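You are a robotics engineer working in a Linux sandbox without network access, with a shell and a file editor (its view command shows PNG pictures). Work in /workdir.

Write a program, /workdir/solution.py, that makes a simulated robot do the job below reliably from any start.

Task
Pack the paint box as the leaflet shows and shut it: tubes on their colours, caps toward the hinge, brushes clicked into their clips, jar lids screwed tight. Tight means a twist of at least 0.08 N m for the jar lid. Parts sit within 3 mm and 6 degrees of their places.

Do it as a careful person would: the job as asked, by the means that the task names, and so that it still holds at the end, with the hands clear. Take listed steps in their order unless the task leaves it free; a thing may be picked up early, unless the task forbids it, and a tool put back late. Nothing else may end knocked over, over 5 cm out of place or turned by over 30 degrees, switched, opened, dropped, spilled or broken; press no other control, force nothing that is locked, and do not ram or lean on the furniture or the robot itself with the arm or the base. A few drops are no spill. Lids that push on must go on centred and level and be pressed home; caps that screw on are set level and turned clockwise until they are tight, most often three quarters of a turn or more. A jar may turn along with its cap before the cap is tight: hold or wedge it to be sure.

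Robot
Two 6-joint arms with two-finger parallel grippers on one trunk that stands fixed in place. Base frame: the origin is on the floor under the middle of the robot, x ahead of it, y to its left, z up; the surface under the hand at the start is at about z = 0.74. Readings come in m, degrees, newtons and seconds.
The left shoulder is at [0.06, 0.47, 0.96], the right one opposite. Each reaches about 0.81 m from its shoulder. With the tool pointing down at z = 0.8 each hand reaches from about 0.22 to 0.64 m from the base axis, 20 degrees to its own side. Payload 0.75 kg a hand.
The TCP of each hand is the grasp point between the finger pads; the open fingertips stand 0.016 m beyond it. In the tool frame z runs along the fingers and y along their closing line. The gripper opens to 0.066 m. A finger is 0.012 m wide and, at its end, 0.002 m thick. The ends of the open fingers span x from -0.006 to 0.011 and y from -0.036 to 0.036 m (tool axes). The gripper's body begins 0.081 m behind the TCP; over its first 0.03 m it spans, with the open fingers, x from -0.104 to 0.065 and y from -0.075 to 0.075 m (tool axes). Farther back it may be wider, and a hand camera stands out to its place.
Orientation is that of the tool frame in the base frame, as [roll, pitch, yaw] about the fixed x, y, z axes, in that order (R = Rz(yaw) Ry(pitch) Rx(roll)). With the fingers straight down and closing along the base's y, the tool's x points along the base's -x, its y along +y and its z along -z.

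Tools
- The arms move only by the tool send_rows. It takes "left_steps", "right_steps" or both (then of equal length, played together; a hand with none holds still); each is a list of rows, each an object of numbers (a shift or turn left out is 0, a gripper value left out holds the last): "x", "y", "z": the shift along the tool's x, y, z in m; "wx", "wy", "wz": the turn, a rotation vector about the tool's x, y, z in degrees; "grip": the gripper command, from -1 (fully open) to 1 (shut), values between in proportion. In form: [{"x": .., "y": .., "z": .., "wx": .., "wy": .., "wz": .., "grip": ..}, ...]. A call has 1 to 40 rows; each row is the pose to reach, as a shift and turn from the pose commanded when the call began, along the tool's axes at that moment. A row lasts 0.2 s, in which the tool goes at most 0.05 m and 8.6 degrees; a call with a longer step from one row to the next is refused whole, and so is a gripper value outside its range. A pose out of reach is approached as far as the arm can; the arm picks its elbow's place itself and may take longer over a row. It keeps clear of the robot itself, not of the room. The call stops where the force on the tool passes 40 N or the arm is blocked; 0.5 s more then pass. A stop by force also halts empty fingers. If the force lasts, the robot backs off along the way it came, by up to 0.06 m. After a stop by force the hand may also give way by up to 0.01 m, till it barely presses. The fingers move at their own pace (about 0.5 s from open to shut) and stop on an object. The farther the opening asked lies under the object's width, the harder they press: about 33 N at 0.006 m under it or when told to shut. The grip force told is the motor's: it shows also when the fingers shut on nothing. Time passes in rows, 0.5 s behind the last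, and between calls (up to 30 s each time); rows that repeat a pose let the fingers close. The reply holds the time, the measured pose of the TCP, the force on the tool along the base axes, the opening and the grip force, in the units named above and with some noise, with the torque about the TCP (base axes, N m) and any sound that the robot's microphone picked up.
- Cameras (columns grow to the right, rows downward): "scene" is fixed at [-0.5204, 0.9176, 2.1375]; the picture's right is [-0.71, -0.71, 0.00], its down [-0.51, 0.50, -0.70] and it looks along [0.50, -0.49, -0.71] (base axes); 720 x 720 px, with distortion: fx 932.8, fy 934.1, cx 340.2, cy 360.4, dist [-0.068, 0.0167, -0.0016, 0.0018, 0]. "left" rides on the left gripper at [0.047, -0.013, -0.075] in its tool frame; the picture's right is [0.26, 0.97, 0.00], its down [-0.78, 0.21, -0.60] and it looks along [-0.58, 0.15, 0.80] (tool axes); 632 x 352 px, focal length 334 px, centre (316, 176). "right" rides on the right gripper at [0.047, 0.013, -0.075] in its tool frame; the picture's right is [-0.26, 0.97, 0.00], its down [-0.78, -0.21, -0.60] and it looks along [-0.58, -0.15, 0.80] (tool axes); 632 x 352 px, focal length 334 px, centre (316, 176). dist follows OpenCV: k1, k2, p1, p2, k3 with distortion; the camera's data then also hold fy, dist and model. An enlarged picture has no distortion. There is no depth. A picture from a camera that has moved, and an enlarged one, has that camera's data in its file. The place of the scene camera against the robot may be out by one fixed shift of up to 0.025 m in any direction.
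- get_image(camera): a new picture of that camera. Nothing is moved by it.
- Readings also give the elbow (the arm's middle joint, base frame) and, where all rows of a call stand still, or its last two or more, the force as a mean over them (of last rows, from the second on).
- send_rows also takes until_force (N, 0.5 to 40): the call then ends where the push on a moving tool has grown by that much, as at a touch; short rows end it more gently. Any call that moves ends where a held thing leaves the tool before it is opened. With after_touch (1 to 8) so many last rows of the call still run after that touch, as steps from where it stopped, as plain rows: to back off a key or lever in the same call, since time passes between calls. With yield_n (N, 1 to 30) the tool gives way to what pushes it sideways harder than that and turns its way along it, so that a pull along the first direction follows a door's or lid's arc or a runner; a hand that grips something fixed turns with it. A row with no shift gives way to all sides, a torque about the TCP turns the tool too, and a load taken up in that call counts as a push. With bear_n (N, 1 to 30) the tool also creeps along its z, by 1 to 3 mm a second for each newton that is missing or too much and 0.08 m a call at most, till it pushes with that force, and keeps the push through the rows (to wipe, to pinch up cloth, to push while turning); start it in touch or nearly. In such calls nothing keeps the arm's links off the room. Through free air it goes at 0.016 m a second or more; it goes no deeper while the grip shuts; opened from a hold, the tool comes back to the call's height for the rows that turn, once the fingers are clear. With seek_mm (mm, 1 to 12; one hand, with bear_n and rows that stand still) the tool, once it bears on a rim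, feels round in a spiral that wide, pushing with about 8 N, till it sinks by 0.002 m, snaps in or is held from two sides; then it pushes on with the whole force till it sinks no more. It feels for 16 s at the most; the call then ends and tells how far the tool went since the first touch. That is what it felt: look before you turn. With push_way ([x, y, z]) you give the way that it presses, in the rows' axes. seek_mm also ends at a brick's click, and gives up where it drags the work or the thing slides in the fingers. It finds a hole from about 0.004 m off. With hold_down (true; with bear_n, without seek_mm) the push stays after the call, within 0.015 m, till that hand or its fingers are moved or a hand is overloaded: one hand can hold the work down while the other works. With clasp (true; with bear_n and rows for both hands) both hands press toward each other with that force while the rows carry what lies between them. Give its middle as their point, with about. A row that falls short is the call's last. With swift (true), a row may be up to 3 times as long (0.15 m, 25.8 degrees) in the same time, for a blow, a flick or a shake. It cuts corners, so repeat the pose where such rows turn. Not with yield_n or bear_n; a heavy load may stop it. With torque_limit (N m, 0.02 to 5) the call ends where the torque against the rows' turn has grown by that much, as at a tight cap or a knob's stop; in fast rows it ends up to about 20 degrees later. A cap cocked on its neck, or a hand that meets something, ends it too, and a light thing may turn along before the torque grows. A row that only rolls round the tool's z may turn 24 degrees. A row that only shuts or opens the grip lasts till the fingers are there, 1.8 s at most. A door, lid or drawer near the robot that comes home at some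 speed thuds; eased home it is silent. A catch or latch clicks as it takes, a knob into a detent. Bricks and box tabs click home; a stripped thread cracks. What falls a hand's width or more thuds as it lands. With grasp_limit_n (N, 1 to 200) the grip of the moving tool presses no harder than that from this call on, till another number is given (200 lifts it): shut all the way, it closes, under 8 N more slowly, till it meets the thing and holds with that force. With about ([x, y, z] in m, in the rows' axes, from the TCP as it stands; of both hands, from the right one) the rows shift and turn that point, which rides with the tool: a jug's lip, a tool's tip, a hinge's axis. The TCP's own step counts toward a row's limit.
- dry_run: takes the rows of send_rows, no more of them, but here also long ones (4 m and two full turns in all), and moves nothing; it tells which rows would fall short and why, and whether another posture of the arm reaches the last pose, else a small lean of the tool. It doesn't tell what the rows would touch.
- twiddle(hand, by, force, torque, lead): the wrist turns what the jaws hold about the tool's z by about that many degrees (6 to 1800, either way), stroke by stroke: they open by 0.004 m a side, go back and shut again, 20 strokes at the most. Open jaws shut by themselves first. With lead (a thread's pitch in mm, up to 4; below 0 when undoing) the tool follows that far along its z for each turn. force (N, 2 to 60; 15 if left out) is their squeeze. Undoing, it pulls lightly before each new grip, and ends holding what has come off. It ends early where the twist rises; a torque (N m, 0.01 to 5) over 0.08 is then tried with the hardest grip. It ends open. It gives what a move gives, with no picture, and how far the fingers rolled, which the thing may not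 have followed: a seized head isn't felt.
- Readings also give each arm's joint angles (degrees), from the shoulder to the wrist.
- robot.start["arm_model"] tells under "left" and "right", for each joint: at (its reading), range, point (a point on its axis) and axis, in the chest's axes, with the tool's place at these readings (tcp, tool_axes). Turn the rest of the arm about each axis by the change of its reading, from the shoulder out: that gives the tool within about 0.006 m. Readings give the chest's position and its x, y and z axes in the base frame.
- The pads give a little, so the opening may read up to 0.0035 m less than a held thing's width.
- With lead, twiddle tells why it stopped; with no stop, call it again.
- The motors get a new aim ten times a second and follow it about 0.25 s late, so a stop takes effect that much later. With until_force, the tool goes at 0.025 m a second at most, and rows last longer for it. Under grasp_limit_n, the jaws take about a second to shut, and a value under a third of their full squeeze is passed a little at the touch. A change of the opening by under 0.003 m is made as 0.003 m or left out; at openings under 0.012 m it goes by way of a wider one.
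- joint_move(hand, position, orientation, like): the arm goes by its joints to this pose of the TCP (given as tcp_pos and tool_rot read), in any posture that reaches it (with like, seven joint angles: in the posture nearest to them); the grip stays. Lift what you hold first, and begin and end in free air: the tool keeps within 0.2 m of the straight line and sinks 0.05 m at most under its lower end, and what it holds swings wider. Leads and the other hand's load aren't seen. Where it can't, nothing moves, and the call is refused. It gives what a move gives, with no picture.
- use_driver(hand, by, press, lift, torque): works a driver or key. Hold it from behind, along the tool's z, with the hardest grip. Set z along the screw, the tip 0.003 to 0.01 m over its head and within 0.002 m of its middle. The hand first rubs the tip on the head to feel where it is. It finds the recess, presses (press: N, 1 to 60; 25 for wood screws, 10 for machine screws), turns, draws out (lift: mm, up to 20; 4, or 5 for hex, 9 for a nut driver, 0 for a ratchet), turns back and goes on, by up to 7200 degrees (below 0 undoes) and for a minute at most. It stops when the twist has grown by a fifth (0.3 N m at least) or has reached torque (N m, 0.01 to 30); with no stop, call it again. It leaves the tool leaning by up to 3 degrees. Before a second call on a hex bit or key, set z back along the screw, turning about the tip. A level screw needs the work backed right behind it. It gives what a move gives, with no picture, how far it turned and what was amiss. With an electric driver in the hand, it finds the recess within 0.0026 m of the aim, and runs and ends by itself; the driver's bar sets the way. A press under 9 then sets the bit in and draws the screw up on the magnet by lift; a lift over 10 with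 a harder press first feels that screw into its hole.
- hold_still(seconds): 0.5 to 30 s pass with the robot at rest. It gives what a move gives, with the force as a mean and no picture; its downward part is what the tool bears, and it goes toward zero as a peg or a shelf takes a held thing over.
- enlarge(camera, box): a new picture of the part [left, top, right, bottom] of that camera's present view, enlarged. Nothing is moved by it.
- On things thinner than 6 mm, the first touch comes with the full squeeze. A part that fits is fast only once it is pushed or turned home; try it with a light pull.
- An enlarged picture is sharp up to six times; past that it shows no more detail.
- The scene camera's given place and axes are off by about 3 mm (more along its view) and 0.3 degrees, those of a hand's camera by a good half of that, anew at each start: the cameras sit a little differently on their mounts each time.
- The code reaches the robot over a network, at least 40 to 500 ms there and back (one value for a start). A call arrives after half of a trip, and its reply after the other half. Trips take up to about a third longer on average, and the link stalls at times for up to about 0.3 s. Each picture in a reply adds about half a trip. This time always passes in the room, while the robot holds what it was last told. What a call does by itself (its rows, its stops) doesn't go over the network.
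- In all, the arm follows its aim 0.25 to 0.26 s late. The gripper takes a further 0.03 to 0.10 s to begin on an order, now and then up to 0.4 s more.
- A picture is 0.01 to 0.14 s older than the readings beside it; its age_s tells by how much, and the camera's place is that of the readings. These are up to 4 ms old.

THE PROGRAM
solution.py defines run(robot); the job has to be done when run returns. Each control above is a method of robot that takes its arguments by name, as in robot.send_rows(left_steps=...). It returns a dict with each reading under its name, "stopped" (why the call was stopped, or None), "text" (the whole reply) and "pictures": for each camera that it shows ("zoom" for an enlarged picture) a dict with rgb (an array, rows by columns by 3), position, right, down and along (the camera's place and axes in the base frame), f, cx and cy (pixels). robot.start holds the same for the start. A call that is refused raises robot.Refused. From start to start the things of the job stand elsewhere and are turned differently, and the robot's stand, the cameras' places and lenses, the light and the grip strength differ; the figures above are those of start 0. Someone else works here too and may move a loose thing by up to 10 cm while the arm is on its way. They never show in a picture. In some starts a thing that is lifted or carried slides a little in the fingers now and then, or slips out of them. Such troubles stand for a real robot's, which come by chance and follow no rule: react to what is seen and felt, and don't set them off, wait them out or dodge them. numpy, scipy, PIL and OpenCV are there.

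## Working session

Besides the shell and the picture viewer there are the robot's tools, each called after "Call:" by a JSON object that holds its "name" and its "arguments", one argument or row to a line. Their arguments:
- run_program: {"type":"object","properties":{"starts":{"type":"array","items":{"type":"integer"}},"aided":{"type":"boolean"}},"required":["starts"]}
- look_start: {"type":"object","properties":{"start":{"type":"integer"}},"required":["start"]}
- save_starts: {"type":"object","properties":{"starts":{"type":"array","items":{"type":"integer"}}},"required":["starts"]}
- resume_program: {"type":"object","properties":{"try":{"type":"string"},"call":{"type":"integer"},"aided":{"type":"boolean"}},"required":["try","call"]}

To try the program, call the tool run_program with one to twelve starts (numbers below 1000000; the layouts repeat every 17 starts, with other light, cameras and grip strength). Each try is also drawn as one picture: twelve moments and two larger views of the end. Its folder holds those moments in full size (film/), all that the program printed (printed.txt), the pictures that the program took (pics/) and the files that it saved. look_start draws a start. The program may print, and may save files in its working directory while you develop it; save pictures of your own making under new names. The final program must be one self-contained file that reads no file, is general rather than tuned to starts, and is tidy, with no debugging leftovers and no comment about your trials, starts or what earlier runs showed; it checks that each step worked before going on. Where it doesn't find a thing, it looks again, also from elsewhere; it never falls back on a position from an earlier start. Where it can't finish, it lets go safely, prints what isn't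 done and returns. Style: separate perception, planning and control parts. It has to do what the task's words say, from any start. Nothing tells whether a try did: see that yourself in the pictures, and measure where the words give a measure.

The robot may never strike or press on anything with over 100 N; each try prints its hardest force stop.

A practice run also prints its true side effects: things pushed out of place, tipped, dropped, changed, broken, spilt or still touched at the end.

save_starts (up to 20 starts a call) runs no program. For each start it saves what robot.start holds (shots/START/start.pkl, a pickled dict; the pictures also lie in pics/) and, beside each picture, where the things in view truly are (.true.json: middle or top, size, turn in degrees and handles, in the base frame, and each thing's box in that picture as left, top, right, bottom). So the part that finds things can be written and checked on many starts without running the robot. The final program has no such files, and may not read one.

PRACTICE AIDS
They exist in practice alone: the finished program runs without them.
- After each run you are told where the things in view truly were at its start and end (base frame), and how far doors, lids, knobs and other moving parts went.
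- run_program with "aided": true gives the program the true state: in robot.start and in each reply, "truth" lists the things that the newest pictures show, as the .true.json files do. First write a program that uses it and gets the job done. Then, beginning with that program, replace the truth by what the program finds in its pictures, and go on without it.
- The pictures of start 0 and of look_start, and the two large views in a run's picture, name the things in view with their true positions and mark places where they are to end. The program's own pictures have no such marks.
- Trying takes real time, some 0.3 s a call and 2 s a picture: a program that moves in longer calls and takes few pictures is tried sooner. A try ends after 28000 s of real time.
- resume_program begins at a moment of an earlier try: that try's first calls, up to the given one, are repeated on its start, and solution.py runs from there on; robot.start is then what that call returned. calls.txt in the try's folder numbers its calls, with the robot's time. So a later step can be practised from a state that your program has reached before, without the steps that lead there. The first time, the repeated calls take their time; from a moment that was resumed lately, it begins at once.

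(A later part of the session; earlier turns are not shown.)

```bash
cd /workdir; cat src/30_world.py
```

```text
class Calibration:
    """How the arms truly lie against their readings, learnt from pictures of the box, and the box's place.

    For each arm the state holds joint offsets, a shift of its base and an offset of its tool.
    """
    ARM = {"left": slice(0, 15), "right": slice(15, 30)}
    BOX = slice(30, 33)

    def __init__(self):
        self.state = np.zeros(33)
        self.spread = np.diag(np.square(([1.5] * 6 + [1, 1, 2] + [0.7] * 3 + [0.25] * 3) * 2 + [30, 30, 5]))
        self.mount = dict(MOUNT)

    @property
    def box(self):
        x, y, yaw = self.state[self.BOX]
        return level_pose(x, y, TABLE, yaw)

    def tool(self, side, joints, state=None):
        """The true pose of the tool at these read joints."""
        errors = (self.state if state is None else state)[self.ARM[side]]
        return shifted(tool_at(side, joints + errors[:6]), errors[6:9]) @ motion(errors[9:])

    def joints(self, side, tool):
        """The read joints at which the tool truly has this pose."""
        errors = self.state[self.ARM[side]]
        joints = joints_at(side, shifted(tool @ inverse(motion(errors[9:])), -errors[6:9]))
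        return joints - errors[:6]

    def put_box(self, frame, shift, angle):
        self.state[self.BOX] = *frame[:2, 3], yaw_of(frame)
        self.spread[self.BOX] = self.spread[:, self.BOX] = 0
        self.loosen_box(shift, angle)

    def loosen_box(self, shift, angle):
        self.spread[self.BOX, self.BOX] += np.diag(np.square([shift, shift, angle]))

    def rates(self, side, joints):
        """The box's pose in the tool frame, and how it changes with the state."""
        def seen(state):
            x, y, yaw = state[self.BOX]
            return inverse(self.tool(side, joints, state)) @ level_pose(x, y, TABLE, yaw)
        now, rates = seen(self.state), np.zeros((6, 33))
        for k in np.r_[self.ARM[side], self.BOX]:
            rates[:, k] = six_of(inverse(now) @ seen(self.state + 0.01 * np.eye(33)[k])) / 0.01
        return now, rates

    def noise(self, side, rates):
        at_tool = rates[:, self.ARM[side]][:, 9:]
        return at_tool @ spread_of([0.35] * 3 + [0.1] * 3) @ at_tool.T

    def box_spread(self, side, joints):
        """The covariance, in the box's axes, of where that hand will see the box."""
        _, rates = self.rates(side, joints)
        return rates @ self.spread @ rates.T + self.noise(side, rates)

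    def learn(self, side, joints, fit):
        """Takes in a sight of the box, unless it is at odds with what is known."""
        seen, before = inverse(self.tool(side, joints)) @ fit.pose, self.state
        for _ in range(3):
            expected, rates = self.rates(side, joints)
            surprise = six_of(inverse(expected) @ seen) + rates @ (self.state - before)
            weight = np.linalg.inv(rates @ self.spread @ rates.T + self.noise(side, rates) + 2 * fit.spread)
            gain = self.spread @ rates.T @ weight
            self.state = before + gain @ surprise
        if surprise @ weight @ surprise > 30:
            self.state = before
            return False
        self.spread = self.spread - gain @ rates @ self.spread
        self.spread = (self.spread + self.spread.T) / 2
        return True


class World:
    """What is known of the table and the things on it."""

    def __init__(self):
        self.calibration = Calibration()
        self.box, self.rest = new_thing("box"), new_thing("rest")
        self.cover = COVER_OPEN
        self.tubes = [new_thing("tube", colour) for colour in TUBE_COLOURS]
        self.brushes = [new_thing("brush", colour) for colour in BRUSH_RADIUS]
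        self.tin = new_thing("tin")
        self.jars = [new_thing("jar"), new_thing("jar")]
        self.lids = [new_thing("lid"), new_thing("lid")]
        self.parts = self.tubes + self.brushes + [self.tin] + self.jars + self.lids
        for tube, x in zip(self.tubes, SLOT_X):
            tube.seat = pose((x, -50.8, 17.5))
        for brush, y in zip(self.brushes, CLIP_Y):
            brush.seat = pose((-27, y, 21 + BRUSH_RADIUS[brush.colour]))
        for part, (x, y, _) in zip(self.jars + [self.tin], POCKETS):
            part.seat = pose((x, y, FLOOR + part.height))
        for lid, (x, y, _) in zip(self.lids, POCKETS):
            lid.seat = pose((x, y, LID_TIGHT + THREAD_LENGTH))
        self.clear = np.zeros(CELLS.shape[:2], bool)
        self.clutter = ~self.clear
        self.edge, self.sightings = 215.0, np.zeros((2, len(CELLS)))
        self.unseen = self.on_table(CELLS).astype(float)

    def on_table(self, points, margin=0.0):
        """Whether points lie over the part of the table that the arms can work on, or within a margin of it."""
        x, y = points[..., 0], points[..., 1]
        return (x > self.edge - margin) & (x < max(730.0, self.edge + 440) + margin) & (np.abs(y) < 620 + margin)

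    def note_table(self, shown, bare):
        """The table's near edge is the nearest row of cells in which a good share has shown its colour."""
        self.sightings += np.array([shown, bare])[..., np.abs(CELLS[0, :, 1]) < 600].sum(2)
        rows = ndimage.binary_opening(self.sightings[1] > 0.25 * self.sightings[0] + 10, np.ones(6))
        if rows.any():
            self.edge = CELLS[rows.argmax(), 0, 0]
        if self.sightings[0, max(rows.argmax() - 5, 0)] > 60:
            self.unseen[CELLS[..., 0] < self.edge + 10] = 0
        self.mark_clear(bare | (footprint_distance(OPEN_BOX, self.box.pose, CELLS) < 50))

    def put_box(self, frame):
        self.box.pose = frame
        for part in self.parts:
            if part.in_box is not None:
                part.pose = frame @ part.in_box

    def put(self, thing, frame, doubt=math.inf):
        """Notes a thing's pose (None: it is lost). What lies in the box moves with it from then on."""
        thing.last = thing.last if thing.pose is None else thing.pose
        thing.pose, thing.doubt, thing.in_box = frame, doubt, None
        if frame is not None and (np.abs(apply(inverse(self.box.pose), frame[:3, 3])[:2]) < BOX_HALF).all():
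            thing.in_box = inverse(self.box.pose) @ frame
        elif doubt < 15:
            near = footprint_distance(thing.shape, frame, CELLS) < 24
            self.unseen[near] = 0
            self.mark_clear(near)

    def put_in_hand(self, thing, frame):
        thing.pose, thing.doubt, thing.in_box, thing.packed = frame, math.inf, None, False

    def mark_clear(self, cells):
        """Clutter is what has never been seen to be bare table or to lie by a known thing."""
        self.clear |= cells
        self.clutter = ndimage.binary_opening(~self.clear & (CELLS[..., 0] > self.edge + 20), np.ones((7, 7)))

    def put_rest(self):
        """The rest lies under the brushes, with the middle one over its middle."""
        frames = np.array([brush.pose for brush in self.brushes if brush.doubt < 15])
        if len(frames) == 3 and all(norm(frames[:, :3, 3] - frames[:, :3, 3].mean(0)) < 45):
            self.put(self.rest, level_pose(*frames[:, :2, 3].mean(0), TABLE, yaw_of(frames.sum(0))), 5)

    def level_of(self, thing, frame):
        """The height of a thing's middle by what it lies on at that place; None if it is astray in the box."""
        place = apply(inverse(self.box.pose), frame[:3, 3])
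        if (np.abs(place[:2]) < BOX_HALF).all():
            seated = norm((place - thing.seat[:3, 3])[:2]) < 7
            lowest = thing.seat[2, 3] - THREAD_LENGTH * (thing.kind == "lid")
            return TABLE + np.clip(place[2], lowest, thing.seat[2, 3]) if seated else None
        on_rest = self.rest.pose is None or footprint_distance(REST, self.rest.pose, frame[:2, 3]) < 0
        return TABLE + thing.height + REST_HEIGHT * (thing.kind == "brush" and on_rest)

    def with_box_at(self, frame):
        """A copy of the world in which the box stands elsewhere, and nothing lies there before it."""
        other = copy.copy(self)
        other.box, other.rest, *other.parts = map(copy.copy, [self.box, self.rest] + self.parts)
        other.put_box(frame)
        for part in other.known(other.rest):
            if part.in_box is None and footprint_distance(BOX, frame, part.pose[:2, 3]) < 25:
                part.pose = None
        return other

    def known(self, *skipped):
        return [thing for thing in [self.rest] + self.parts if thing.pose is not None and thing not in skipped]

    def bodies(self, *skipped):
        """The shape and pose of all that is known."""
        bodies = [(thing.shape, thing.pose) for thing in self.known(*skipped)]
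        if self.box.pose is not None:
            bodies.append((COVER, self.box.pose @ cover_at(self.cover)))
            if self.box not in skipped:
                bodies.append((BOX, self.box.pose))
        return bodies


def in_seat(thing):
    """Whether a thing has been seen in its seat: with room to spare at first, within bounds after many placings.
    A lid need only be near, as the fingers centre it before they turn it."""
    if thing.in_box is None or thing.doubt > 8:
        return False
    off = inverse(thing.seat) @ thing.in_box
    x, y, z = off[:3, 3]
    if thing.kind == "lid":
        return math.hypot(x, y) < (2.6 if thing.tight else 12 if thing.turned else 5) and z < 5
    if thing.kind == "tube":
        y = np.clip(y, *TUBE_PLAY)
    distance, angle, roll = (2.6, 4.5, 15) if thing.placings < 4 else (3.2, 6, 45)
    return math.hypot(x, y) < distance and z < 3 and abs(wrap(yaw_of(off), thing.period)) < angle and abs(roll_of(off)) < roll


def over_jar(world, lid):
    """A lid's pose if it were level on its jar, which has a little play in its pocket."""
    off = np.clip(lid.in_box[:2, 3] - lid.seat[:2, 3], -0.6, 0.6)
    return world.box.pose @ level_pose(*(lid.seat[:2, 3] + off), lid.in_box[2, 3], yaw_of(lid.in_box))


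class Eyes:
    """Takes pictures and keeps the world up to date from them."""

    def __init__(self, link, world):
        self.link, self.world, self.calibration = link, world, world.calibration
        self.masks, self.scene_shift = {}, np.zeros(3)
        self.sighting, self.hands_saw_box = None, False

    def robot_balls(self, side):
        joints = self.link.joints(side)
        elbow = arm_frames(side, joints)[0]
        upper = np.r_[np.linspace(SHOULDER[side], elbow, 8), np.linspace(SHOULDER[side] - 200 * Z, SHOULDER[side], 5)]
        return np.r_[arm_balls(side, joints, hand_balls(self.link.opening(side))), np.c_[upper, np.full(13, 50.0)]]

    def calibrate_mount(self, side):
        picture = self.link.picture(side)
        mount, agreement = fit_mount(picture, side, self.link.opening(side))
        self.calibration.mount[side] = mount if agreement > 0.5 else MOUNT[side]
        self.masks[side] = View(picture, self.calibration.mount[side])
        self.masks[side].hide_fingers(np.eye(4), WIDE)
        return agreement > 0.8

    def hand_view(self, side):
        tool = self.calibration.tool(side, self.link.joints(side))
        view = View(self.link.picture(side), tool @ self.calibration.mount[side])
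        view.side, view.tool = side, tool
        view.hide_fingers(tool, self.link.opening(side))
        view.hide_balls(self.robot_balls(SIDES[side == "left"]))
        view.balance(self.world)
        return view

    def scene_view(self, middle, radius):
        """An enlarged picture, from the fixed camera, of the table round a place."""
        whole = self.link.start["pictures"]["scene"]
        overview = View(whole, camera_of(whole))
        ring = np.array([(radius * math.cos(a), radius * math.sin(a), z) for a in np.arange(8) * np.pi / 4 for z in (0, 150)])
        pixels = overview.project(ring + (*middle[:2], TABLE))
        size = min(np.ptp(pixels, axis=0).max(), overview.size.min())
        corner = np.clip((pixels.min(0) + pixels.max(0) - size) / 2, 0, overview.size - size)
        picture = self.link.enlarged("scene", np.r_[corner, corner + size])
        view = View(picture, shifted(camera_of(picture), self.scene_shift))
        for side in SIDES:
            view.hide_balls(self.robot_balls(side))
        view.balance(self.world)
        return view

    def spot_box(self, guess):
        """The box's pose as the fixed camera has it, sought ever farther from the guess; None if it isn't seen."""
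        world = self.world
        shape = OPEN_BOX if world.cover else SHUT_BOX
        searches = [(level_pose(470, 0, TABLE, 0), 430, (270, 270, 180))]
        if guess is not None:
            searches[:0] = [(guess, 300, (0, 0, 0)), (guess, 300, (125, 125, 40))]
        view = None
        for frame, radius, reach in searches:
            if view is None or radius > 300:
                view = self.scene_view(frame[:3, 3], radius)
            if any(reach):
                model = dataclasses.replace(world.box, shape=shape)
                _, frame = match_colours(view, model, frame, reach, finer=1.5)
                _, frame = match_colours(view, model, frame, (19, 19, 13), finer=0.5)
            contents = [(part.shape, frame @ part.in_box) for part in world.parts if part.in_box is not None]
            fit = fit_edges(view, shape, frame, spread_of((15, 15, 1, 0.4, 0.4, 5)), contents, (12, 12, 5))
            if fit.support > 0.7 and fit.count > 60:
                return level_pose(*fit.pose[:2, 3], TABLE, yaw_of(fit.pose))
        return None

    def find_box(self, guess=None):
        """Checks the box's place with the fixed camera, and tells whether it has been moved.

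        While the box stays put, that camera's pose is shifted till it has the box where the hands have it.
        """
        world = self.world
        frame = self.spot_box(world.box.pose if guess is None else guess)
        if frame is None:
            raise Trouble("the box is not to be seen")
        moved = not any(known is not None and is_near(known, frame, 4, 1.3) for known in (self.sighting, world.box.pose))
        if moved:
            self.calibration.put_box(frame, *((3, 0.7) if self.scene_shift.any() else (18, 1.5)))
            world.put_box(self.calibration.box)
            world.mark_clear(footprint_distance(OPEN_BOX, frame, CELLS) < 20)
            self.sighting = frame
        elif self.hands_saw_box:
            shift = world.box.pose[:3, 3] - frame[:3, 3]
            self.scene_shift, self.sighting = self.scene_shift + shift, shifted(frame, shift)
        self.hands_saw_box = False
        return moved

    def see_cover(self):
        """Notes whether the box's lid is open or down."""
        world = self.world
        view = self.scene_view(world.box.pose[:3, 3], 300)

        def support(angle):
            frame = world.box.pose @ cover_at(angle)
            return fit_edges(view, COVER, frame, spread_of((3, 3, 3, 1, 1, 1)), [(BOX, world.box.pose)]).support
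        world.cover = max((COVER_OPEN, 0.0), key=support)

    def see_box(self, view):
        """Whether the box is found in a hand's view; then view.box is its pose as this view has it."""
        world, calibration, joints = self.world, self.calibration, self.link.joints(view.side)
        spread, guess = calibration.box_spread(view.side, joints), calibration.box
        reach = 3 * np.sqrt(np.diag(spread))[[0, 1, 5]]
        if max(reach[:2]) > 12 or reach[2] > 5:
            others = [(part.shape, part.pose) for part in world.known() if part.in_box is None]
            _, guess = match_colours(view, world.box, guess, reach, others)
            _, guess = match_colours(view, world.box, guess, (12.1, 12.1, 8.1), others, 1 / 3)
        fit = fit_edges(view, BOX, guess, 3 * spread + spread_of((1.5, 1.5, 0.5, 0.15, 0.15, 0.4)),
                        world.bodies(world.box), np.clip(reach, (2.5, 2.5, 1), (9, 9, 4)))
        if fit.support < 0.66 or fit.count < 50:
            return False
        if not calibration.learn(view.side, joints, fit):
            calibration.loosen_box(10, 3)
            if not calibration.learn(view.side, joints, fit):
                return False
        world.put_box(calibration.box)
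        self.hands_saw_box = True
        tool = calibration.tool(view.side, joints)
        view.box = tool @ inverse(view.tool) @ fit.pose
        view.tool, view.camera = tool, tool @ calibration.mount[view.side]
        return True

    def rate(self, view, thing, guess, spread, slack):
        """How well edges and colours agree on the thing near the guess (0 if they don't), and its pose."""
        others = self.world.bodies(thing)
        fit = fit_edges(view, thing.shape, guess, spread, others, slack)
        (score,), (share,) = colour_scores(view, thing, fit.pose, np.zeros((1, 3)), others)
        good = fit.count >= 14 and share > 0.3 and fit.support > 0.6 and score > 0.25
        return (fit.support + score + 0.25 * min(share - 0.8, 0)) * good, fit.pose

    def confirm(self, view, thing, guess, spread, slack, least=1.15):
        """The thing's pose near the guess, or None. It may lie the other way round, and a tube may have rolled."""
        def best_of(frames, handicap):
            ratings = [self.rate(view, thing, each, spread, slack) for each in frames]
            return max([best] + [(rating - handicap, frame) for rating, frame in ratings], key=first_of)

        best = self.rate(view, thing, guess, spread, slack)
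        if thing.kind == "tube" and norm(guess[:3, 3] - view.eye) < 260 and self.share_shown(view, thing, guess) > 0.65:
            best = best_of([rolled(guess, 30), rolled(guess, -30)], 0.05)
        if thing.period == 360 and 0 < best[0] < 1.6:
            best = best_of([best[1] @ HALF_TURN], 0.15 if thing.in_box is not None else 0)
        return best[1] if best[0] > least else None

    def share_shown(self, view, thing, frame):
        return colour_scores(view, thing, frame, np.zeros((1, 3)), self.world.bodies(thing))[1][0]

    def doubt_in(self, view, thing, frame):
        """How far off a pose found in this view may be; a thing that is partly hidden may be misread."""
        far = norm(frame[:3, 3] - view.eye)
        hidden = max(0.0, 0.85 - self.share_shown(view, thing, frame))
        return (12.0 if view.side is None else 1.0 + far / 80) + hidden * (far > 220) * 90

    def see(self, view, thing):
        """Whether the thing is found at or near its known pose, which is then brought up to date."""
        guess, level = thing.pose, self.world.level_of(thing, thing.pose)
        turns = 8 if thing.period > 1 else 0.1
        if level is None:
            spread = spread_of((8, 8, 2, 3, 3, turns))
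        else:
            rise = 1.5 if thing.kind == "lid" and thing.in_box is not None else 0.1
            guess, spread = level_pose(*guess[:2, 3], level, yaw_of(guess)), spread_of((8, 8, rise, 0.2, 0.2, turns))
        slack = (5, 5, 5 * (thing.period > 1))
        frame = self.confirm(view, thing, guess, spread, slack) if thing.doubt < 8 else None
        if frame is None:
            reach = 14 + 1.5 * min(thing.doubt, 30)
            _, guess = match_colours(view, thing, guess, (reach, reach, 16), self.world.bodies(thing))
            frame = self.confirm(view, thing, guess, spread, slack)
        if frame is not None:
            self.world.put(thing, frame, self.doubt_in(view, thing, frame))
        return frame is not None

    def seek(self, view, thing):
        """Whether the thing is found anywhere on the table in this view."""
        world = self.world
        cells = world.on_table(CELLS, 30) & (footprint_distance(BOX, world.box.pose, CELLS) > 0)
        rivals = [other for other in world.known(thing) if "brush" not in (other.kind, thing.kind)]
        for other in rivals:
            cells &= footprint_distance(other.shape, other.pose, CELLS) > 0
        if view.side is not None:
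            cells &= norm(at_level(CELLS, TABLE) - view.eye) < 620
        spread = spread_of((8, 8, 0.5, 0.3, 0.3, 8 if thing.period > 1 else 0.1))
        level = TABLE + thing.height + REST_HEIGHT * (thing.kind == "brush")
        for score, guess in search(view, thing, cells, level, world.bodies(thing)):
            guess = pose(view.on_level(view.project(guess[None, :3, 3]), world.level_of(thing, guess) or level)[0],
                         guess[:3, :3])
            frame = self.confirm(view, thing, guess, spread, (4, 4, 5 * (thing.period > 1)), 1.3) if score > 0.33 else None
            if frame is not None and all(footprint_distance(o.shape, o.pose, frame[:2, 3]) > 4 for o in rivals):
                self.world.put(thing, frame, self.doubt_in(view, thing, frame))
                return True
        return False

    def seek_in_box(self, view, thing):
        """Whether the thing is found in its seat, or astray in or on the box."""
        world, spread = self.world, spread_of((8, 8, 6, 10, 10, 8 if thing.period > 1 else 0.1))
        slack, others = (4, 4, 5 * (thing.period > 1)), self.world.bodies(thing)
        guesses = [(1.0, world.box.pose @ thing.seat)]
        cells = footprint_distance(BOX_HULL, world.box.pose, CELLS) < 10
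        for rise in (12, 30):
            guesses += search(view, thing, cells, TABLE + rise + thing.height, others, 3, "floor")
        ratings = [self.rate(view, thing, guess, spread, slack) for score, guess in guesses if score > 0.33]
        rating, frame = max(ratings, key=first_of)
        twins = [other for other in world.known(thing) if other.kind == thing.kind and other.colour == thing.colour]
        if rating < 1.5 or any(gap(twin.pose, frame)[0] < 20 for twin in twins):
            return False
        world.put(thing, frame, 12)
        return True

    def see_bare_table(self, view):
        """Notes where the table is bare; gives the cells that the view shows and those of them that are bare."""
        points, box = at_level(CELLS, TABLE), self.world.box.pose
        rows, columns = view.index(view.project(points))
        shown = (view.free[rows, columns] > 0) & (norm(points - view.eye) < (750 if view.side else math.inf))
        hiding = [(BOX_HULL, box), (COVER_HULL, box @ cover_at(self.world.cover))]
        shown[shown] = cast_into(view.eye, unit(points[shown] - view.eye), hiding)[3] < 0
        bare = shown & (view.likeness()[COLOUR["table"], rows, columns] > 0.4)
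        self.world.note_table(shown, bare)
        return shown, bare

    def take_stock(self, view):
        """Looks for everything in a view from high up. Small patches amid bare table stay worth another look."""
        world = self.world
        if view.side is not None:
            self.see_box(view)
        shown, bare = self.see_bare_table(view)
        for thing in world.parts:
            if thing.pose is None:
                self.seek(view, thing)
            elif thing.in_box is None and thing.doubt > 12 and self.doubt_in(view, thing, thing.pose) < thing.doubt:
                if not self.see(view, thing):
                    world.put(thing, None)
                    self.seek(view, thing)
        if world.rest.pose is None:
            world.put_rest()
        inner = ndimage.binary_erosion(shown, iterations=4)
        world.unseen[inner] *= np.where(ndimage.binary_closing(bare, iterations=10), 0.6, 0.04)[inner]
        world.unseen[ndimage.binary_erosion(bare, iterations=2)] = 0

    def finds_seated(self, view, part):
        """Whether a part is seen where it belongs; if not, its known pose stays as it was."""
        before = copy.copy(part)
        if part.in_box is not None and self.share_shown(view, part, part.pose) > 0.5 and self.see(view, part) and in_seat(part):
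            return True
        part.pose, part.in_box, part.doubt = before.pose, before.in_box, before.doubt
        return False

    def is_down(self, view, lid):
        """Whether a lid is seen at the lower end of its jar's thread."""
        guess = view.box @ shifted(lid.seat, -Z * THREAD_LENGTH / 2)
        fit = fit_edges(view, lid.shape, guess, spread_of((0.4, 0.4, 4, 0.2, 0.2, 0.1)), self.world.bodies(lid))
        return fit.support > 0.6 and apply(inverse(view.box), fit.pose[:3, 3])[2] < LID_TIGHT + 1.5

    def see_held(self, view, thing, held):
        """The pose of a held thing in the tool frame, starting from the one expected; None if it doesn't show."""
        guess, others = view.tool @ held, self.world.bodies(thing)
        axes, slack = held[:3, :3].T, np.abs(held[:3, :3].T @ (7, 0, 0)) * (1, 1, 0)
        if thing.period == 1:
            slack = (4, 4, 0)
        deep = 0.4 if thing.kind == "brush" else 1.5
        cases = (((1.5, 0.5, 0.4, 0.2, 0.2, 0.7), None, 0), ((5, 0.5, deep, 0.2, 0.6, 0.7), slack, 0.015),
                 ((5, 0.7, 2, 0.5, 5, 2), slack, 0.1))
        fits = [fit_edges(view, thing.shape, guess, spread_of(sigmas, axes), others, shifts) for sigmas, shifts, _ in cases]
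        fit = fits[np.argmax([fit.support - handicap for fit, (_, _, handicap) in zip(fits, cases)])]
        return inverse(view.tool) @ fit.pose if fit.support > 0.55 and fit.count >= 12 else None


def camera_of(picture):
    axes = Rotation.from_matrix(np.c_[picture["right"], picture["down"], picture["along"]]).as_matrix()
    return pose(1000 * np.array(picture["position"]), axes)
```

```bash
cd /workdir; cat src/40_plan.py src/45_ways.py
```

```text
# ======================================================================================
# Planning
# ======================================================================================

TALL = 240.0


class Solids:
    """Blocks that the arm has to keep clear of."""

    def __init__(self):
        self.axes, self.middles, self.halves = np.zeros((0, 3, 3)), np.zeros((0, 3)), np.zeros((0, 3))

    def add(self, frame, bounds):
        bounds = np.asarray(bounds, float).reshape(-1, 2, 3)
        self.axes = np.r_[self.axes, np.tile(frame[:3, :3], (len(bounds), 1, 1))]
        self.middles = np.r_[self.middles, apply(frame, bounds.mean(1))]
        self.halves = np.r_[self.halves, (bounds[:, 1] - bounds[:, 0]) / 2]
        return self

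    def distances(self, points, which):
        beyond = np.abs((points[None] - self.middles[which, None]) @ self.axes[which]) - self.halves[which, None]
        return norm(np.maximum(beyond, 0)) + np.minimum(beyond.max(2), 0)

    def clearance(self, balls, enough=30.0):
        """The least distance from the balls to any block, up to what is enough."""
        probes = balls[::9]
        reach = (norm(balls[:, None, :3] - probes[:, :3]) + balls[:, 3:]).min(1).max() if len(self.axes) > 12 else 1e9
        near = self.distances(probes[:, :3], slice(None)).min(1) < reach + enough
        return float((self.distances(balls[:, :3], near) - balls[:, 3]).min(initial=enough))


def solids_of(world, *skipped, detailed=False):
    """The room, the known things, and tall blocks wherever the table isn't known to be bare."""
    table, stand = ((-500, -1200, 0), (1500, 1200, TABLE)), ((-500, -700, 0), (165, 700, TABLE + 40))
    beyond = [((-500, low, 0), (1500, low + 400, 2000)) for low in (-1180, 800)]
    solids = Solids().add(np.eye(4), [table, stand, ((world.edge + 690, -900, 0), (1500, 900, 2000))] + beyond)
    for shape, frame in world.bodies(*skipped):
        whole = (shape.bounds[:, 0].min(0), shape.bounds[:, 1].max(0))
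        solids.add(frame, shape.bounds[:len(BOX_SOLID)] if detailed or shape is COVER else whole)
    tiles = world.clutter[:160].reshape(32, 5, 72, 5).mean((1, 3)) > 0.3
    for row, filled in enumerate(tiles):
        for first, last in np.flatnonzero(np.diff(np.r_[0, filled, 0])).reshape(-1, 2):
            low, high = CELLS[5 * row, 5 * first] - 2, CELLS[5 * row + 4, 5 * last - 1] + 2
            solids.add(np.eye(4), ((*low, TABLE), (*high, TABLE + TALL)))
    return solids


def with_load(hand, thing, held):
    """The hand's balls together with points all over the thing that it holds."""
    points = grid(*(np.linspace(-half, half, max(2, int(half / 7))) for half in thing.shape.half))
    return np.r_[hand, np.c_[apply(held, points), np.zeros(len(points))]]


def joint_cost(start, end):
    return norm((end - start) * (1, 1, 1, 0.3, 0.3, 0.12))


def places_round(side, joints):
    """Joints that have the tool raised, drawn toward the shoulder, moved aside or backed along its axis."""
    tool = tool_at(side, joints)
    back = unit((SHOULDER[side] - tool[:3, 3]) * (1, 1, 0))
    shifts = grid((0, 40, 90, 150, 220, 290), (0, 60, 130, 210, 300), (0, -70, 70))[1:] @ (Z, back, np.cross(Z, back))
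    tools = [shifted(tool, shift) for shift in np.r_[shifts, np.outer((-40, -90), tool[:3, 2])]]
    places = (joints_at(side, each) for each in tools if each[0, 3] > min(255, tool[0, 3] - 1))
    return [place for place in places if joint_room(place) > -2 and np.abs(place - joints).max() < 100]


def route(side, start, end, hand, solids):
    """Joint waypoints from start to end that keep clear of the solids, by a wide margin if there is room."""
    def room(joints):
        return solids.clearance(arm_balls(side, joints, hand))

    ends = [(tool_at(side, joints)[:3, 3], room(joints)) for joints in (start, end)]
    places = np.array([start, end] + places_round(side, start) + places_round(side, end))
    for wanted, share, growth in ((22, 0.75, 0.15), (10, 0.4, 0.05)):
        def is_free(joints):
            place = tool_at(side, joints)[:3, 3]
            margins = (min(share * left, left - 1) + growth * norm(place - spot) for spot, left in ends)
            return room(joints) >= min(wanted, *margins)
        way = shortest_way(places, is_free)
        if way:
            return way
    raise Trouble("the arm has no free way")


def shortest_way(places, is_free):
    """The shortest way from the first of these joints to the second; a stretch is checked only once it is wanted."""
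    def passable(first, second):
        count = max(1, math.ceil(np.abs((second - first) / (1.6, 1.6, 1.6, 4, 4, 8)).max()))
        return all(is_free(first + (second - first) * k / count) for k in sorted(range(1, count), key=lambda k: -(k & -k)))

    usable = functools.cache(lambda index: index < 2 or is_free(places[index]))
    left, waiting, reached = joint_cost(places, places[1]), [(0.0, 0.0, (0,))], set()
    for _ in range(6000):
        if not waiting:
            break
        _, cost, way = heapq.heappop(waiting)
        if way[-1] in reached or not usable(way[-1]) or (len(way) > 1 and not passable(*places[list(way[-2:])])):
            continue
        if way[-1] == 1:
            return list(places[list(way[1:])])
        reached.add(way[-1])
        for index, more in enumerate(cost + 6 + joint_cost(places[way[-1]], places)):
            if index not in reached:
                heapq.heappush(waiting, (more + 1.3 * left[index], more, way + (index,)))
    return None


def viewpoint(side, mask, points, distance, now, world, solids, used=()):
    """A tool pose from which a hand's camera sees the points well, with its merit; (None, -inf) if there is none."""
    middle, hand = points.mean(0), hand_balls(WIDE)
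    view, mount = copy.copy(mask), mask.camera
    sight = unit(np.array([0.0, -0.25, 1.0]))
    aim = pose(rotation=turn(unit(np.cross(sight, Z)) * angle_between(sight, Z)))
    home = math.degrees(math.atan2(*(SHOULDER[side] - middle)[1::-1]))
    slants = [(0, 0)] + [(tilt, home + off) for tilt in (15, 30, 45) for off in (-100, -50, 0, 50, 100)]
    cover, options = [(COVER, world.box.pose @ cover_at(world.cover))], []
    for (tilt, heading), roll, far in itertools.product(slants, range(0, 360, 30), (distance, 0.85 * distance)):
        axes = turn(Z * heading) @ turn(Y * tilt) @ turn(Z * roll) @ DOWN
        view.camera = pose(middle - axes[:, 2] * far, axes) @ aim
        tool = view.camera @ inverse(mount)
        joints = joints_at(side, tool)
        if joint_room(joints) < 4:
            continue
        shown = view.shows(points) & (cast_into(view.eye, unit(points - view.eye), cover)[3] < 0)
        merit = shown.mean() - 0.12 * (tilt / 45) ** 2 - 0.0012 * joint_cost(now, joints)
        merit -= sum(0.5 * math.exp(-(joint_cost(other, joints) + 0.2 * abs(other[5] - joints[5])) / 35) for other in used)
        options.append((merit, tool, joints))
    for merit, tool, joints in sorted(options, key=lambda option: -option[0]):
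        if solids.clearance(arm_balls(side, joints, hand)) >= 25:
            return tool, merit
    return None, -math.inf


@dataclass
class Manner:
    """How a kind of part is held: where, how deep and how hard, the play of the open fingers on taking it
    and on letting go, how high over its seat it is lined up, and the turns of the hand that will do."""
    point: tuple
    depth: float
    force: float
    play: float
    parting: float
    entry: float
    yaws: tuple
    pitches: tuple
    rolls: tuple = (0,)


def both_ways(*angles):
    return (0,) + tuple(s * angle for angle in angles for s in (1, -1))


MANNERS = {
    "tube": Manner((0, 8, 0), 2.6, 8, 17, 6, 14, (90, 270), both_ways(12, 24, 35, 46), both_ways(8, 16, 22, 29)),
    "brush": Manner((0, 0, 0), 2.5, 200, 17, 8, 11, (0, 180), both_ways(15, 25, 34, 42), both_ways(8, 14, 20)),
    "tin": Manner((0, 0, 9.5), 3.0, 20, 16, 5, 14.5, (0, 90, 180, 270), both_ways(8, 16, 25, 35)),
    "jar": Manner((0, 0, 0), 3.0, 20, 18, 6, 14.5, (0, 90, 180, 270), both_ways(8, 16, 25, 35)),
    "lid": Manner((0, 0, 0), 1.5, 15, 18, 10, 5, tuple(range(0, 360, 30)), both_ways(12, 24, 35))}
HOVER, BACK, LIFT = 44.0, 70.0, 55.0


@dataclass(eq=False)
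class Grasp:
    """The tool's pose in a thing's frame, the width between the pads, the opening to come with, and a cost."""
    tool: np.ndarray
    width: float
    opening: float
    cost: float


@dataclass
class Way:
    """Which hand takes a thing how, and where it goes: to a pose in the box's frame, or to one on the table."""
    thing: Thing
    side: str
    grasp: Grasp
    goal: np.ndarray


def tool_on(point, depth, yaw, pitch=0, roll=0):
    """The tool with its fingertips so deep beyond a point."""
    return pose(point, turn(Z * yaw) @ turn(X * roll) @ turn(Y * pitch) @ DOWN) @ pose(Z * depth - PAD)


def backed(tool, distance):
    return tool @ pose(-Z * distance)


def grasps_of(thing):
    """The ways to hold a thing; those on a tube that has rolled are set as if it hadn't."""
    manner, grasps = MANNERS[thing.kind], []
    upright = rolled(np.eye(4), -roll_of(thing.pose) if thing.kind == "tube" and thing.pose is not None else 0)
    for yaw in manner.yaws:
        across = turn(Z * yaw)[:, 1]
        width = 2 * float(99 - thing.shape.cast(manner.point + 99 * across, -across[None])[0][0])
        for pitch, roll in itertools.product(manner.pitches, manner.rolls):
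            cost = (pitch / 20) ** 2 + (roll / 14) ** 2 + 2.0 * (thing.kind == "brush" and yaw == 180)
            depth = manner.depth - abs(roll) / 30 - abs(pitch) / 25
            tool = upright @ tool_on(manner.point, depth, yaw, pitch, roll)
            grasps.append(Grasp(tool, width, min(WIDE, width + manner.play - abs(roll) / 4), cost))
            grasps.append(Grasp(tool, width, width + 6, cost + 9))
    return grasps


def strain(side, tools, hand, solids, graze=0.8):
    """What speaks against the arm's going through these poses; infinite if it can't."""
    joints = []
    for tool in tools:
        joints.append(joints_at(side, tool))
        if joint_room(joints[-1]) < 0.5 or np.abs(joints[-1] - joints[max(len(joints) - 2, 0)]).max() > 70:
            return math.inf
    room = min(solids.clearance(arm_balls(side, each, hand), 3.0) for each in joints)
    return math.inf if room < -graze else 2.0 * (3 - room) + 0.6 * max(0.0, 10 - min(map(joint_room, joints)))


def taking_strain(side, thing, frame, grasp, solids):
    tool = frame @ grasp.tool
    near_robot = max(0.0, 275 - frame[0, 3]) * (tool[0, 2] + 0.6) / 4
    tools = (backed(tool, BACK), tool, shifted(tool, Z * LIFT))
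    return near_robot + strain(side, tools, hand_balls(grasp.opening), solids, 2.0 if thing.in_box is None else 0.8)


def putting_strain(side, thing, frame, grasp, solids):
    tool = frame @ grasp.tool
    hand = hand_balls(grasp.width + MANNERS[thing.kind].parting / 3)
    return strain(side, (shifted(tool, Z * HOVER), tool, backed(tool, LIFT)), hand, solids)


def drop_height(thing, tool, width):
    """How high over its seat a tube is let go, so that no fingertip is caught between the dividers."""
    if thing.kind != "tube":
        return 0.0
    tips = apply(tool, grid(FINGER_LINES[2, :, 0], (-width / 2 - 2, width / 2 + 2), PAD[2:]))
    return max(1.5, TABLE + DIVIDER_TOP - 0.6 - tips[:, 2].min())


def cheapest_first(options, further_cost):
    """Goes through (cost, option) pairs by total cost; the further cost is worked out only when it is needed."""
    waiting = []
    for index, (cost, option) in enumerate(sorted(options, key=first_of) + [(math.inf, None)]):
        while waiting and waiting[0][0] <= cost:
            yield heapq.heappop(waiting)[2]
        if option is not None and (total := cost + further_cost(option)) < math.inf:
            heapq.heappush(waiting, (total, index, option))


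def seats_of(thing):
    """The poses in the box that will do for a thing, each with a cost. A brush is round, so it may be rolled."""
    if thing.kind == "brush":
        return [(abs(roll) / 1.5, thing.seat @ pose(rotation=turn(X * roll))) for roll in both_ways(10, 20, 30)]
    return [(0, thing.seat @ level_pose(0, 0, 0, yaw)) for yaw in np.arange(0, 360, max(thing.period, 45))]


def ways_to_seat(world, thing, from_here=True):
    """The ways to put a thing into its seat, the best first; from here: those that can take it where it lies."""
    solids = solids_of(world, thing, detailed=True)

    @functools.cache
    def taking(side, grasp):
        return taking_strain(side, thing, thing.pose, grasp, solids) if from_here else 0.0

    def further_cost(way):
        goal = world.box.pose @ way.goal
        drop = drop_height(thing, goal @ way.grasp.tool, way.grasp.width)
        if drop > 5.6 or taking(way.side, way.grasp) == math.inf:
            return math.inf
        putting = putting_strain(way.side, thing, shifted(goal, Z * drop), way.grasp, solids)
        return taking(way.side, way.grasp) + putting + drop ** 2 / 3

    choices = itertools.product(SIDES, grasps_of(thing), seats_of(thing))
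    return cheapest_first([(grasp.cost + cost, Way(thing, side, grasp, seat)) for side, grasp, (cost, seat) in choices],
                          further_cost)


def takings(world, thing):
    """The hands and grasps that can take a thing where it lies, the best first."""
    solids = solids_of(world, thing, detailed=True)
    return cheapest_first([(grasp.cost, (side, grasp)) for side in SIDES for grasp in grasps_of(thing)],
                          lambda option: taking_strain(option[0], thing, thing.pose, option[1], solids))


def free_poses(world, thing, sides, box_poses):
    """Poses on bare table, clear of the box at all these poses, those within easy reach of the hands first."""
    room = ndimage.distance_transform_edt(world.on_table(CELLS) & ~world.clutter) * CELL
    for shape, frame in [(other.shape, other.pose) for other in world.known(thing)] + [(OPEN_BOX, b) for b in box_poses]:
        room = np.minimum(room, footprint_distance(shape, frame, CELLS))
    places = grid(np.arange(290, 680, 20), np.arange(-600, 601, 20), np.arange(0, 360, 30))
    probes = grid(*(np.linspace(-half, half, 2 + int(half / 12)) for half in thing.shape.half[:2])) @ (1, 1j)
    probes = (places[:, :2] @ (1, 1j))[:, None] + np.exp(1j * np.radians(places[:, 2:])) * probes
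    cells = (np.array([probes.real, probes.imag]) - CELLS[0, 0, :, None, None]) / CELL
    room = ndimage.map_coordinates(room, cells, order=1).min(1)
    cost = 0.15 * norm(places[:, :2] - world.box.pose[:2, 3]) + 4 * np.maximum(45 - room, 0)
    cost += sum(np.abs(norm(places[:, :2] - SHOULDER[side][:2]) - 400) ** 2 / 120 for side in sides)
    best = [k for k in np.argsort(cost) if room[k] > 22]
    return [level_pose(x, y, TABLE + thing.height, yaw) for x, y, yaw in places[best[:120] + best[120:1500:7]]]


def ways_aside(world, thing, box_poses, holds=None):
    """Ways to a free spot from where the thing can go to its seat once the box is at the last of these poses."""
    later = world.with_box_at(box_poses[-1])
    twin = later.parts[world.parts.index(thing)]
    solids, solids_later = solids_of(world, thing, detailed=True), solids_of(later, twin, detailed=True)
    onward = list(itertools.islice(ways_to_seat(later, twin, from_here=False), 16))
    roll = roll_of(thing.pose) if thing.kind == "tube" else 0

    @functools.cache
    def goals(side):
        spots = free_poses(world, thing, (side, onward[0].side if onward else side), box_poses)
        return spots + [rolled(spot, math.copysign(30, roll)) for spot in spots if abs(roll) > 15]

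    @functools.cache
    def leads_on(side, index):
        return not onward or any(taking_strain(way.side, thing, goals(side)[index], way.grasp, solids_later) < 6
                                 for way in onward)

    for side, grasp in itertools.islice(holds or takings(world, thing), 16):
        costs = ((putting_strain(side, thing, goal, grasp, solids), index) for index, goal in enumerate(goals(side)))
        index = next((index for cost, index in costs if cost < 7.5 and leads_on(side, index)), None)
        if index is not None:
            yield Way(thing, side, grasp, goals(side)[index])


def cut_off(world, box):
    """The loose parts that can be taken now but not with the box at that pose."""
    later = world.with_box_at(box)
    return [part for part, twin in zip(world.parts, later.parts) if twin.pose is not None and twin.in_box is None
            and not any(takings(later, twin)) and any(takings(world, part))]


# The box is worked on where both hands reach all over it, with its hinge away from the robot.
HANDY_Y, HANDY_YAW = (-20.0, 0.0, 20.0, 40.0, 60.0, 80.0, 100.0, 120.0), -90.0
SWEPT = Shape([block((-148, 148), (-132, 138), (0, 1), "wood")])


def handy_x(world):
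    return max(355.0, world.edge + 100) + np.array([0.0, 15.0])


def jar_reach(box):
    """How far the right arm has to reach for the farther jar."""
    return max(norm(apply(box, (x, y, 0))[:2] - SHOULDER["right"][:2]) for x, y, _ in POCKETS[:2])


def is_handy(world):
    (near, far), box = handy_x(world), world.box.pose
    return (near - 14 < box[0, 3] < far + 12 and HANDY_Y[0] - 10 < box[1, 3] < HANDY_Y[-1] + 10
            and abs(wrap(yaw_of(box) - HANDY_YAW)) < 6 and jar_reach(box) < 580)


def box_path(corners):
    """Poses of the box, a small step apart, through (x, y, yaw) corners."""
    path = [corners[0]]
    for start, end in itertools.pairwise(np.array(corners)):
        count = math.ceil(max(norm((end - start)[:2]) / 35, abs(end[2] - start[2]) / 18))
        path += list(np.linspace(start, end, count + 1)[1:])
    return [level_pose(x, y, TABLE, yaw) for x, y, yaw in path]


def box_paths(world):
    """Paths that bring the box to hand and touch nothing but parts, each with its cost and the parts in its way."""
    start = (*world.box.pose[:2, 3], yaw_of(world.box.pose))
    short = wrap(HANDY_YAW - start[2])
    fixed = np.concatenate([apply(thing.pose, grid(*(np.linspace(-half, half, 7) for half in thing.shape.half[:2]), (0,)))
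                            for thing in [world.rest] + world.brushes if thing.pose is not None and thing.in_box is None]
                           + [np.full((1, 3), 1e4)])[:, :2]
    tall = np.r_[CELLS[world.clutter & ~ndimage.binary_erosion(world.clutter)][::3], grid((165,), np.arange(-400, 400, 20))]
    loose = [part for part in world.known(world.rest, *world.brushes) if part.in_box is None]
    probes = np.array([apply(part.pose, part.shape.half * np.c_[grid((-1, 1), (-1, 0, 1)), np.zeros(6)])[:, :2]
                       for part in loose]).reshape(-1, 6, 2)
    known = {}

    def room(frame):
        key = frame.round(3).tobytes()
        if key not in known:
            known[key] = np.r_[min(footprint_distance(SWEPT, frame, fixed).min(), footprint_distance(OPEN_BOX, frame, tall).min()),
                               footprint_distance(SWEPT, frame, probes).min(1)]
        return known[key]

    options = []
    pivots = [start[:2]] + list(itertools.product(handy_x(world)[0] + np.arange(35, 180, 35), range(-60, 190, 40)))
    for (x, y), angle in itertools.product(itertools.product(handy_x(world), HANDY_Y), {short, short - math.copysign(360, short)}):
        end = (x, y, start[2] + angle)
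        if jar_reach(level_pose(x, y, TABLE, HANDY_YAW)) > 565:
            continue
        ways = [[start, end]] * (abs(angle) < 100)
        ways += [[start, (*pivot, start[2]), (*pivot, end[2]), end] for pivot in pivots if abs(angle) < 230]
        for corners in ways:
            path = box_path(corners)
            rooms = np.array([room(frame) for frame in path])
            wanted = np.minimum(20, rooms[0, 0] - 3 + 4 * np.arange(len(path)))
            if (rooms[:, 0] >= wanted).all():
                in_way = [part for part, left in zip(loose, rooms[1:, 1:].min(0) - np.minimum(rooms[0, 1:] - 2, 18)) if left < 0]
                cost = len(path) + 3 * len(in_way) + abs(y - 35) / 15 + max(0, 40 - rooms[1:, 0].min()) / 5
                options.append((cost, path, in_way))
    return sorted(options, key=first_of)


def box_grasps():
    """Holds on the box: across the two dividers of a slot, or on a wall."""
    spots = [((x, y, 14), 3.5, 90, 36, abs(x - 7) / 50 + abs(y + 16) / 50) for x in SLOT_X[1:6] for y in (-16, -65)]
    spots += [((x, y, 29), 5, 90, 8, 5) for x, y in ((-144, 0), (-144, -70), (-144, 60), (144, -20), (144, -75), (144, 50))]
    spots += [((x, -106.5, 29), 3, 0, 8, 5) for x in (-90, 0, 90)]
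    return [Grasp(tool_on(point, depth, yaw + flip, pitch), width, width + 15, cost + (pitch / 20) ** 2)
            for point, depth, yaw, width, cost in spots for flip in (0, 180) for pitch in both_ways(15, 30, 42)]


def plan_drag(world):
    """How to move the box next: a way whose goal is the part of a path that its hold is good for,
    the whole path, and the parts that lie on it."""
    solids, verdicts = {}, {}

    def holds_on(side, grasp, before, frame):
        """The hand leads the box in a turn, as the pads give way."""
        place = frame.round(2).tobytes()
        key = (side, id(grasp), before.round(2).tobytes(), place)
        if place not in solids:
            solids[place] = solids_of(world.with_box_at(frame), detailed=True)
        if key not in verdicts:
            lead = np.clip(2 * wrap(yaw_of(frame) - yaw_of(before)), -28, 28)
            tool, tips = frame @ grasp.tool, apply(frame @ grasp.tool, PAD)
            tools = (before @ grasp.tool, tool, level_pose(*tips, lead) @ pose(-tips) @ tool)
            verdicts[key] = keeps_up(side, tools, solids[place])
        return verdicts[key]

    now, holds = solids_of(world, detailed=True), []
    for side, grasp in itertools.product(SIDES, box_grasps()):
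        tool = world.box.pose @ grasp.tool
        cost = grasp.cost + strain(side, (backed(tool, BACK), tool), hand_balls(grasp.opening), now) / 3
        if cost < math.inf and keeps_up(side, (tool, tool), now) and apply(tool, PAD)[0] > 275:
            holds.append((cost, side, grasp))
    best = (math.inf, None)
    paths = box_paths(world)
    for (cost, path, in_way), (more, side, grasp) in itertools.product(paths[:8] + paths[8:200:8], sorted(holds, key=first_of)):
        count = 1
        while cost + more < best[0] and count < len(path) and holds_on(side, grasp, *path[count - 1:count + 1]):
            count += 1
        total = cost + more + 5 * (count < len(path)) + 0.6 * (len(path) - count)
        if count >= min(3, len(path)) and total < best[0]:
            best = (total, (Way(world.box, side, grasp, path[1:count]), path, in_way))
    if best[1] is None:
        raise Trouble("there is no way to bring the box to hand")
    way, path, in_way = best[1]
    return way, path, in_way or cut_off(world, path[-1])


def keeps_up(side, tools, solids):
    """Whether the arm can go on through these poses with room to spare above the fingers."""
    joints = np.array([joints_at(side, tool) for tool in tools])
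    if min(map(joint_room, joints[1:])) < 3 or np.abs(np.diff(joints, axis=0)).max() > 60 or tools[-1][0, 3] < 275:
        return False
    upper = hand_balls(WIDE)[hand_balls(WIDE)[:, 2] < -45]
    return all(solids.clearance(arm_balls(side, each, upper), 15.0) >= 15 for each in joints[1:])


FIRST_SPIN, LAST_SPIN = -158.0, 154.0


def plan_screwing(world, lid):
    """The hand and the grasp, with the wrist wound back, that turn a lid on its jar by the wrist alone."""
    solids, frame, options = solids_of(world, lid, detailed=True), over_jar(world, lid), []
    opening = min(62, 46 + 2 * norm((lid.pose - frame)[:2, 3]))
    for side in SIDES:
        spin = joints_at(side, frame @ tool_on((0, 0, 0), 0, 0))[5]
        grasps = [Grasp(tool_on((0, 0, 0), 0.5, spin - goal) @ pose(2 * X), 34, opening, 0)
                  for goal in np.linspace(FIRST_SPIN, LAST_SPIN, 9)]
        tools = [backed(frame @ grasps[0].tool, BACK)] + [frame @ grasp.tool for grasp in grasps]
        cost = strain(side, tools, hand_balls(40), solids) + norm(frame[:3, 3] - SHOULDER[side]) / 30
        options.append((cost, side, grasps[0]))
    cost, side, grasp = min(options, key=first_of)
    if cost == math.inf:
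        raise Trouble("no hand can turn the lid there")
    return side, grasp


# As the lid comes down one finger bears its side edge. Each step has the lid's angle, how far that
# fingertip reaches past the edge, the opening, and the gap between the edge and that finger.
SHUTTING = ((105, -45, 62, 18), (105, -15, 62, 18), (105, 17, 62, 18), (105, 17, 38, 7), (97, 16, 38, 0),
            (86, 16, 38, 0), (75, 16, 40, 0), (64, 16, 46, 0), (50, 16, 56, 0), (35, 16, 60, 0), (20, 16, 62, 0),
            (11, 15, 62, 0), (6.5, 12, 62, 0), (3.4, 9, 62, 0), (2, 6, 62, 0), (1.1, 3.5, 62, 0),
            (0.6, 1, 62, 0), (0.4, -2, 62, 0), (0.4, -7, 62, 0), (0.8, -45, 62, 0))


def shutting_tools(box, edge, radius, slant, flip):
    """The tool's poses for the steps that ease the lid down by its left (-1) or right (1) edge."""
    tools, along = [], box[:3, :3] @ turn(Y * edge * slant) @ -Z
    for angle, reach, opening, play in SHUTTING:
        cover = box @ cover_at(angle)
        up = unit(np.cross(along, cover[:3, 1])) * -edge
        up *= np.sign(up @ cover[:3, 2])
        tips = apply(cover, (edge * BOX_HALF[0], HINGE[1] - radius, RIM)) + up * (opening / 2 - play) + along * reach
        tools.append(pose(tips, np.c_[np.cross(flip * up, along), flip * up, along]) @ pose(-PAD))
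    return tools


def plan_press(world):
    """The hand and the pose with which shut fingers touch the box's lid behind its catch."""
    solids = solids_of(world, *world.parts, detailed=True)
    options = []
    for side, yaw, pitch in itertools.product(SIDES, range(0, 360, 45), both_ways(12, 24)):
        tool = world.box.pose @ tool_on((0, -88, 61), 0, yaw, pitch)
        cost = strain(side, (backed(tool, BACK), backed(tool, 6)), hand_balls(0), solids)
        away = max(0.0, 290 - tool[0, 3]) * (tool[0, 2] + 0.6) / 4
        options.append((cost + (pitch / 15) ** 2 + away + norm(tool[:3, 3] - SHOULDER[side]) / 40, side, tool))
    cost, side, tool = min(options, key=first_of)
    if cost == math.inf:
        raise Trouble("no hand can press the lid home")
    return side, tool


def plan_shutting(world):
    """The hand and the choices for shutting_tools that suit the arm best."""
    bare, options = world.with_box_at(world.box.pose), []
    upper = hand_balls(WIDE)[hand_balls(WIDE)[:, 2] < -20]
    solids = {}
    for bare.cover, *_ in SHUTTING:
        solids[bare.cover] = solids_of(bare, detailed=True)
    for side, *choice in itertools.product(SIDES, (-1, 1), (195, 175, 150), (45, 38, 52), (1, -1)):
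        joints = np.array([joints_at(side, tool) for tool in shutting_tools(world.box.pose, *choice)])
        range_left = min(map(joint_room, joints))
        if range_left > 0 and np.abs(np.diff(joints, axis=0)).max() < 60:
            room = min(solids[step[0]].clearance(arm_balls(side, each, upper), 8.0) for step, each in zip(SHUTTING, joints))
            options.append((min(range_left, 10) + 2 * room + choice[1] / 10 - abs(choice[2] - 45) / 4, side, choice))
    if not options:
        raise Trouble("no hand can bring the lid down")
    return max(options, key=first_of)[1:]
```

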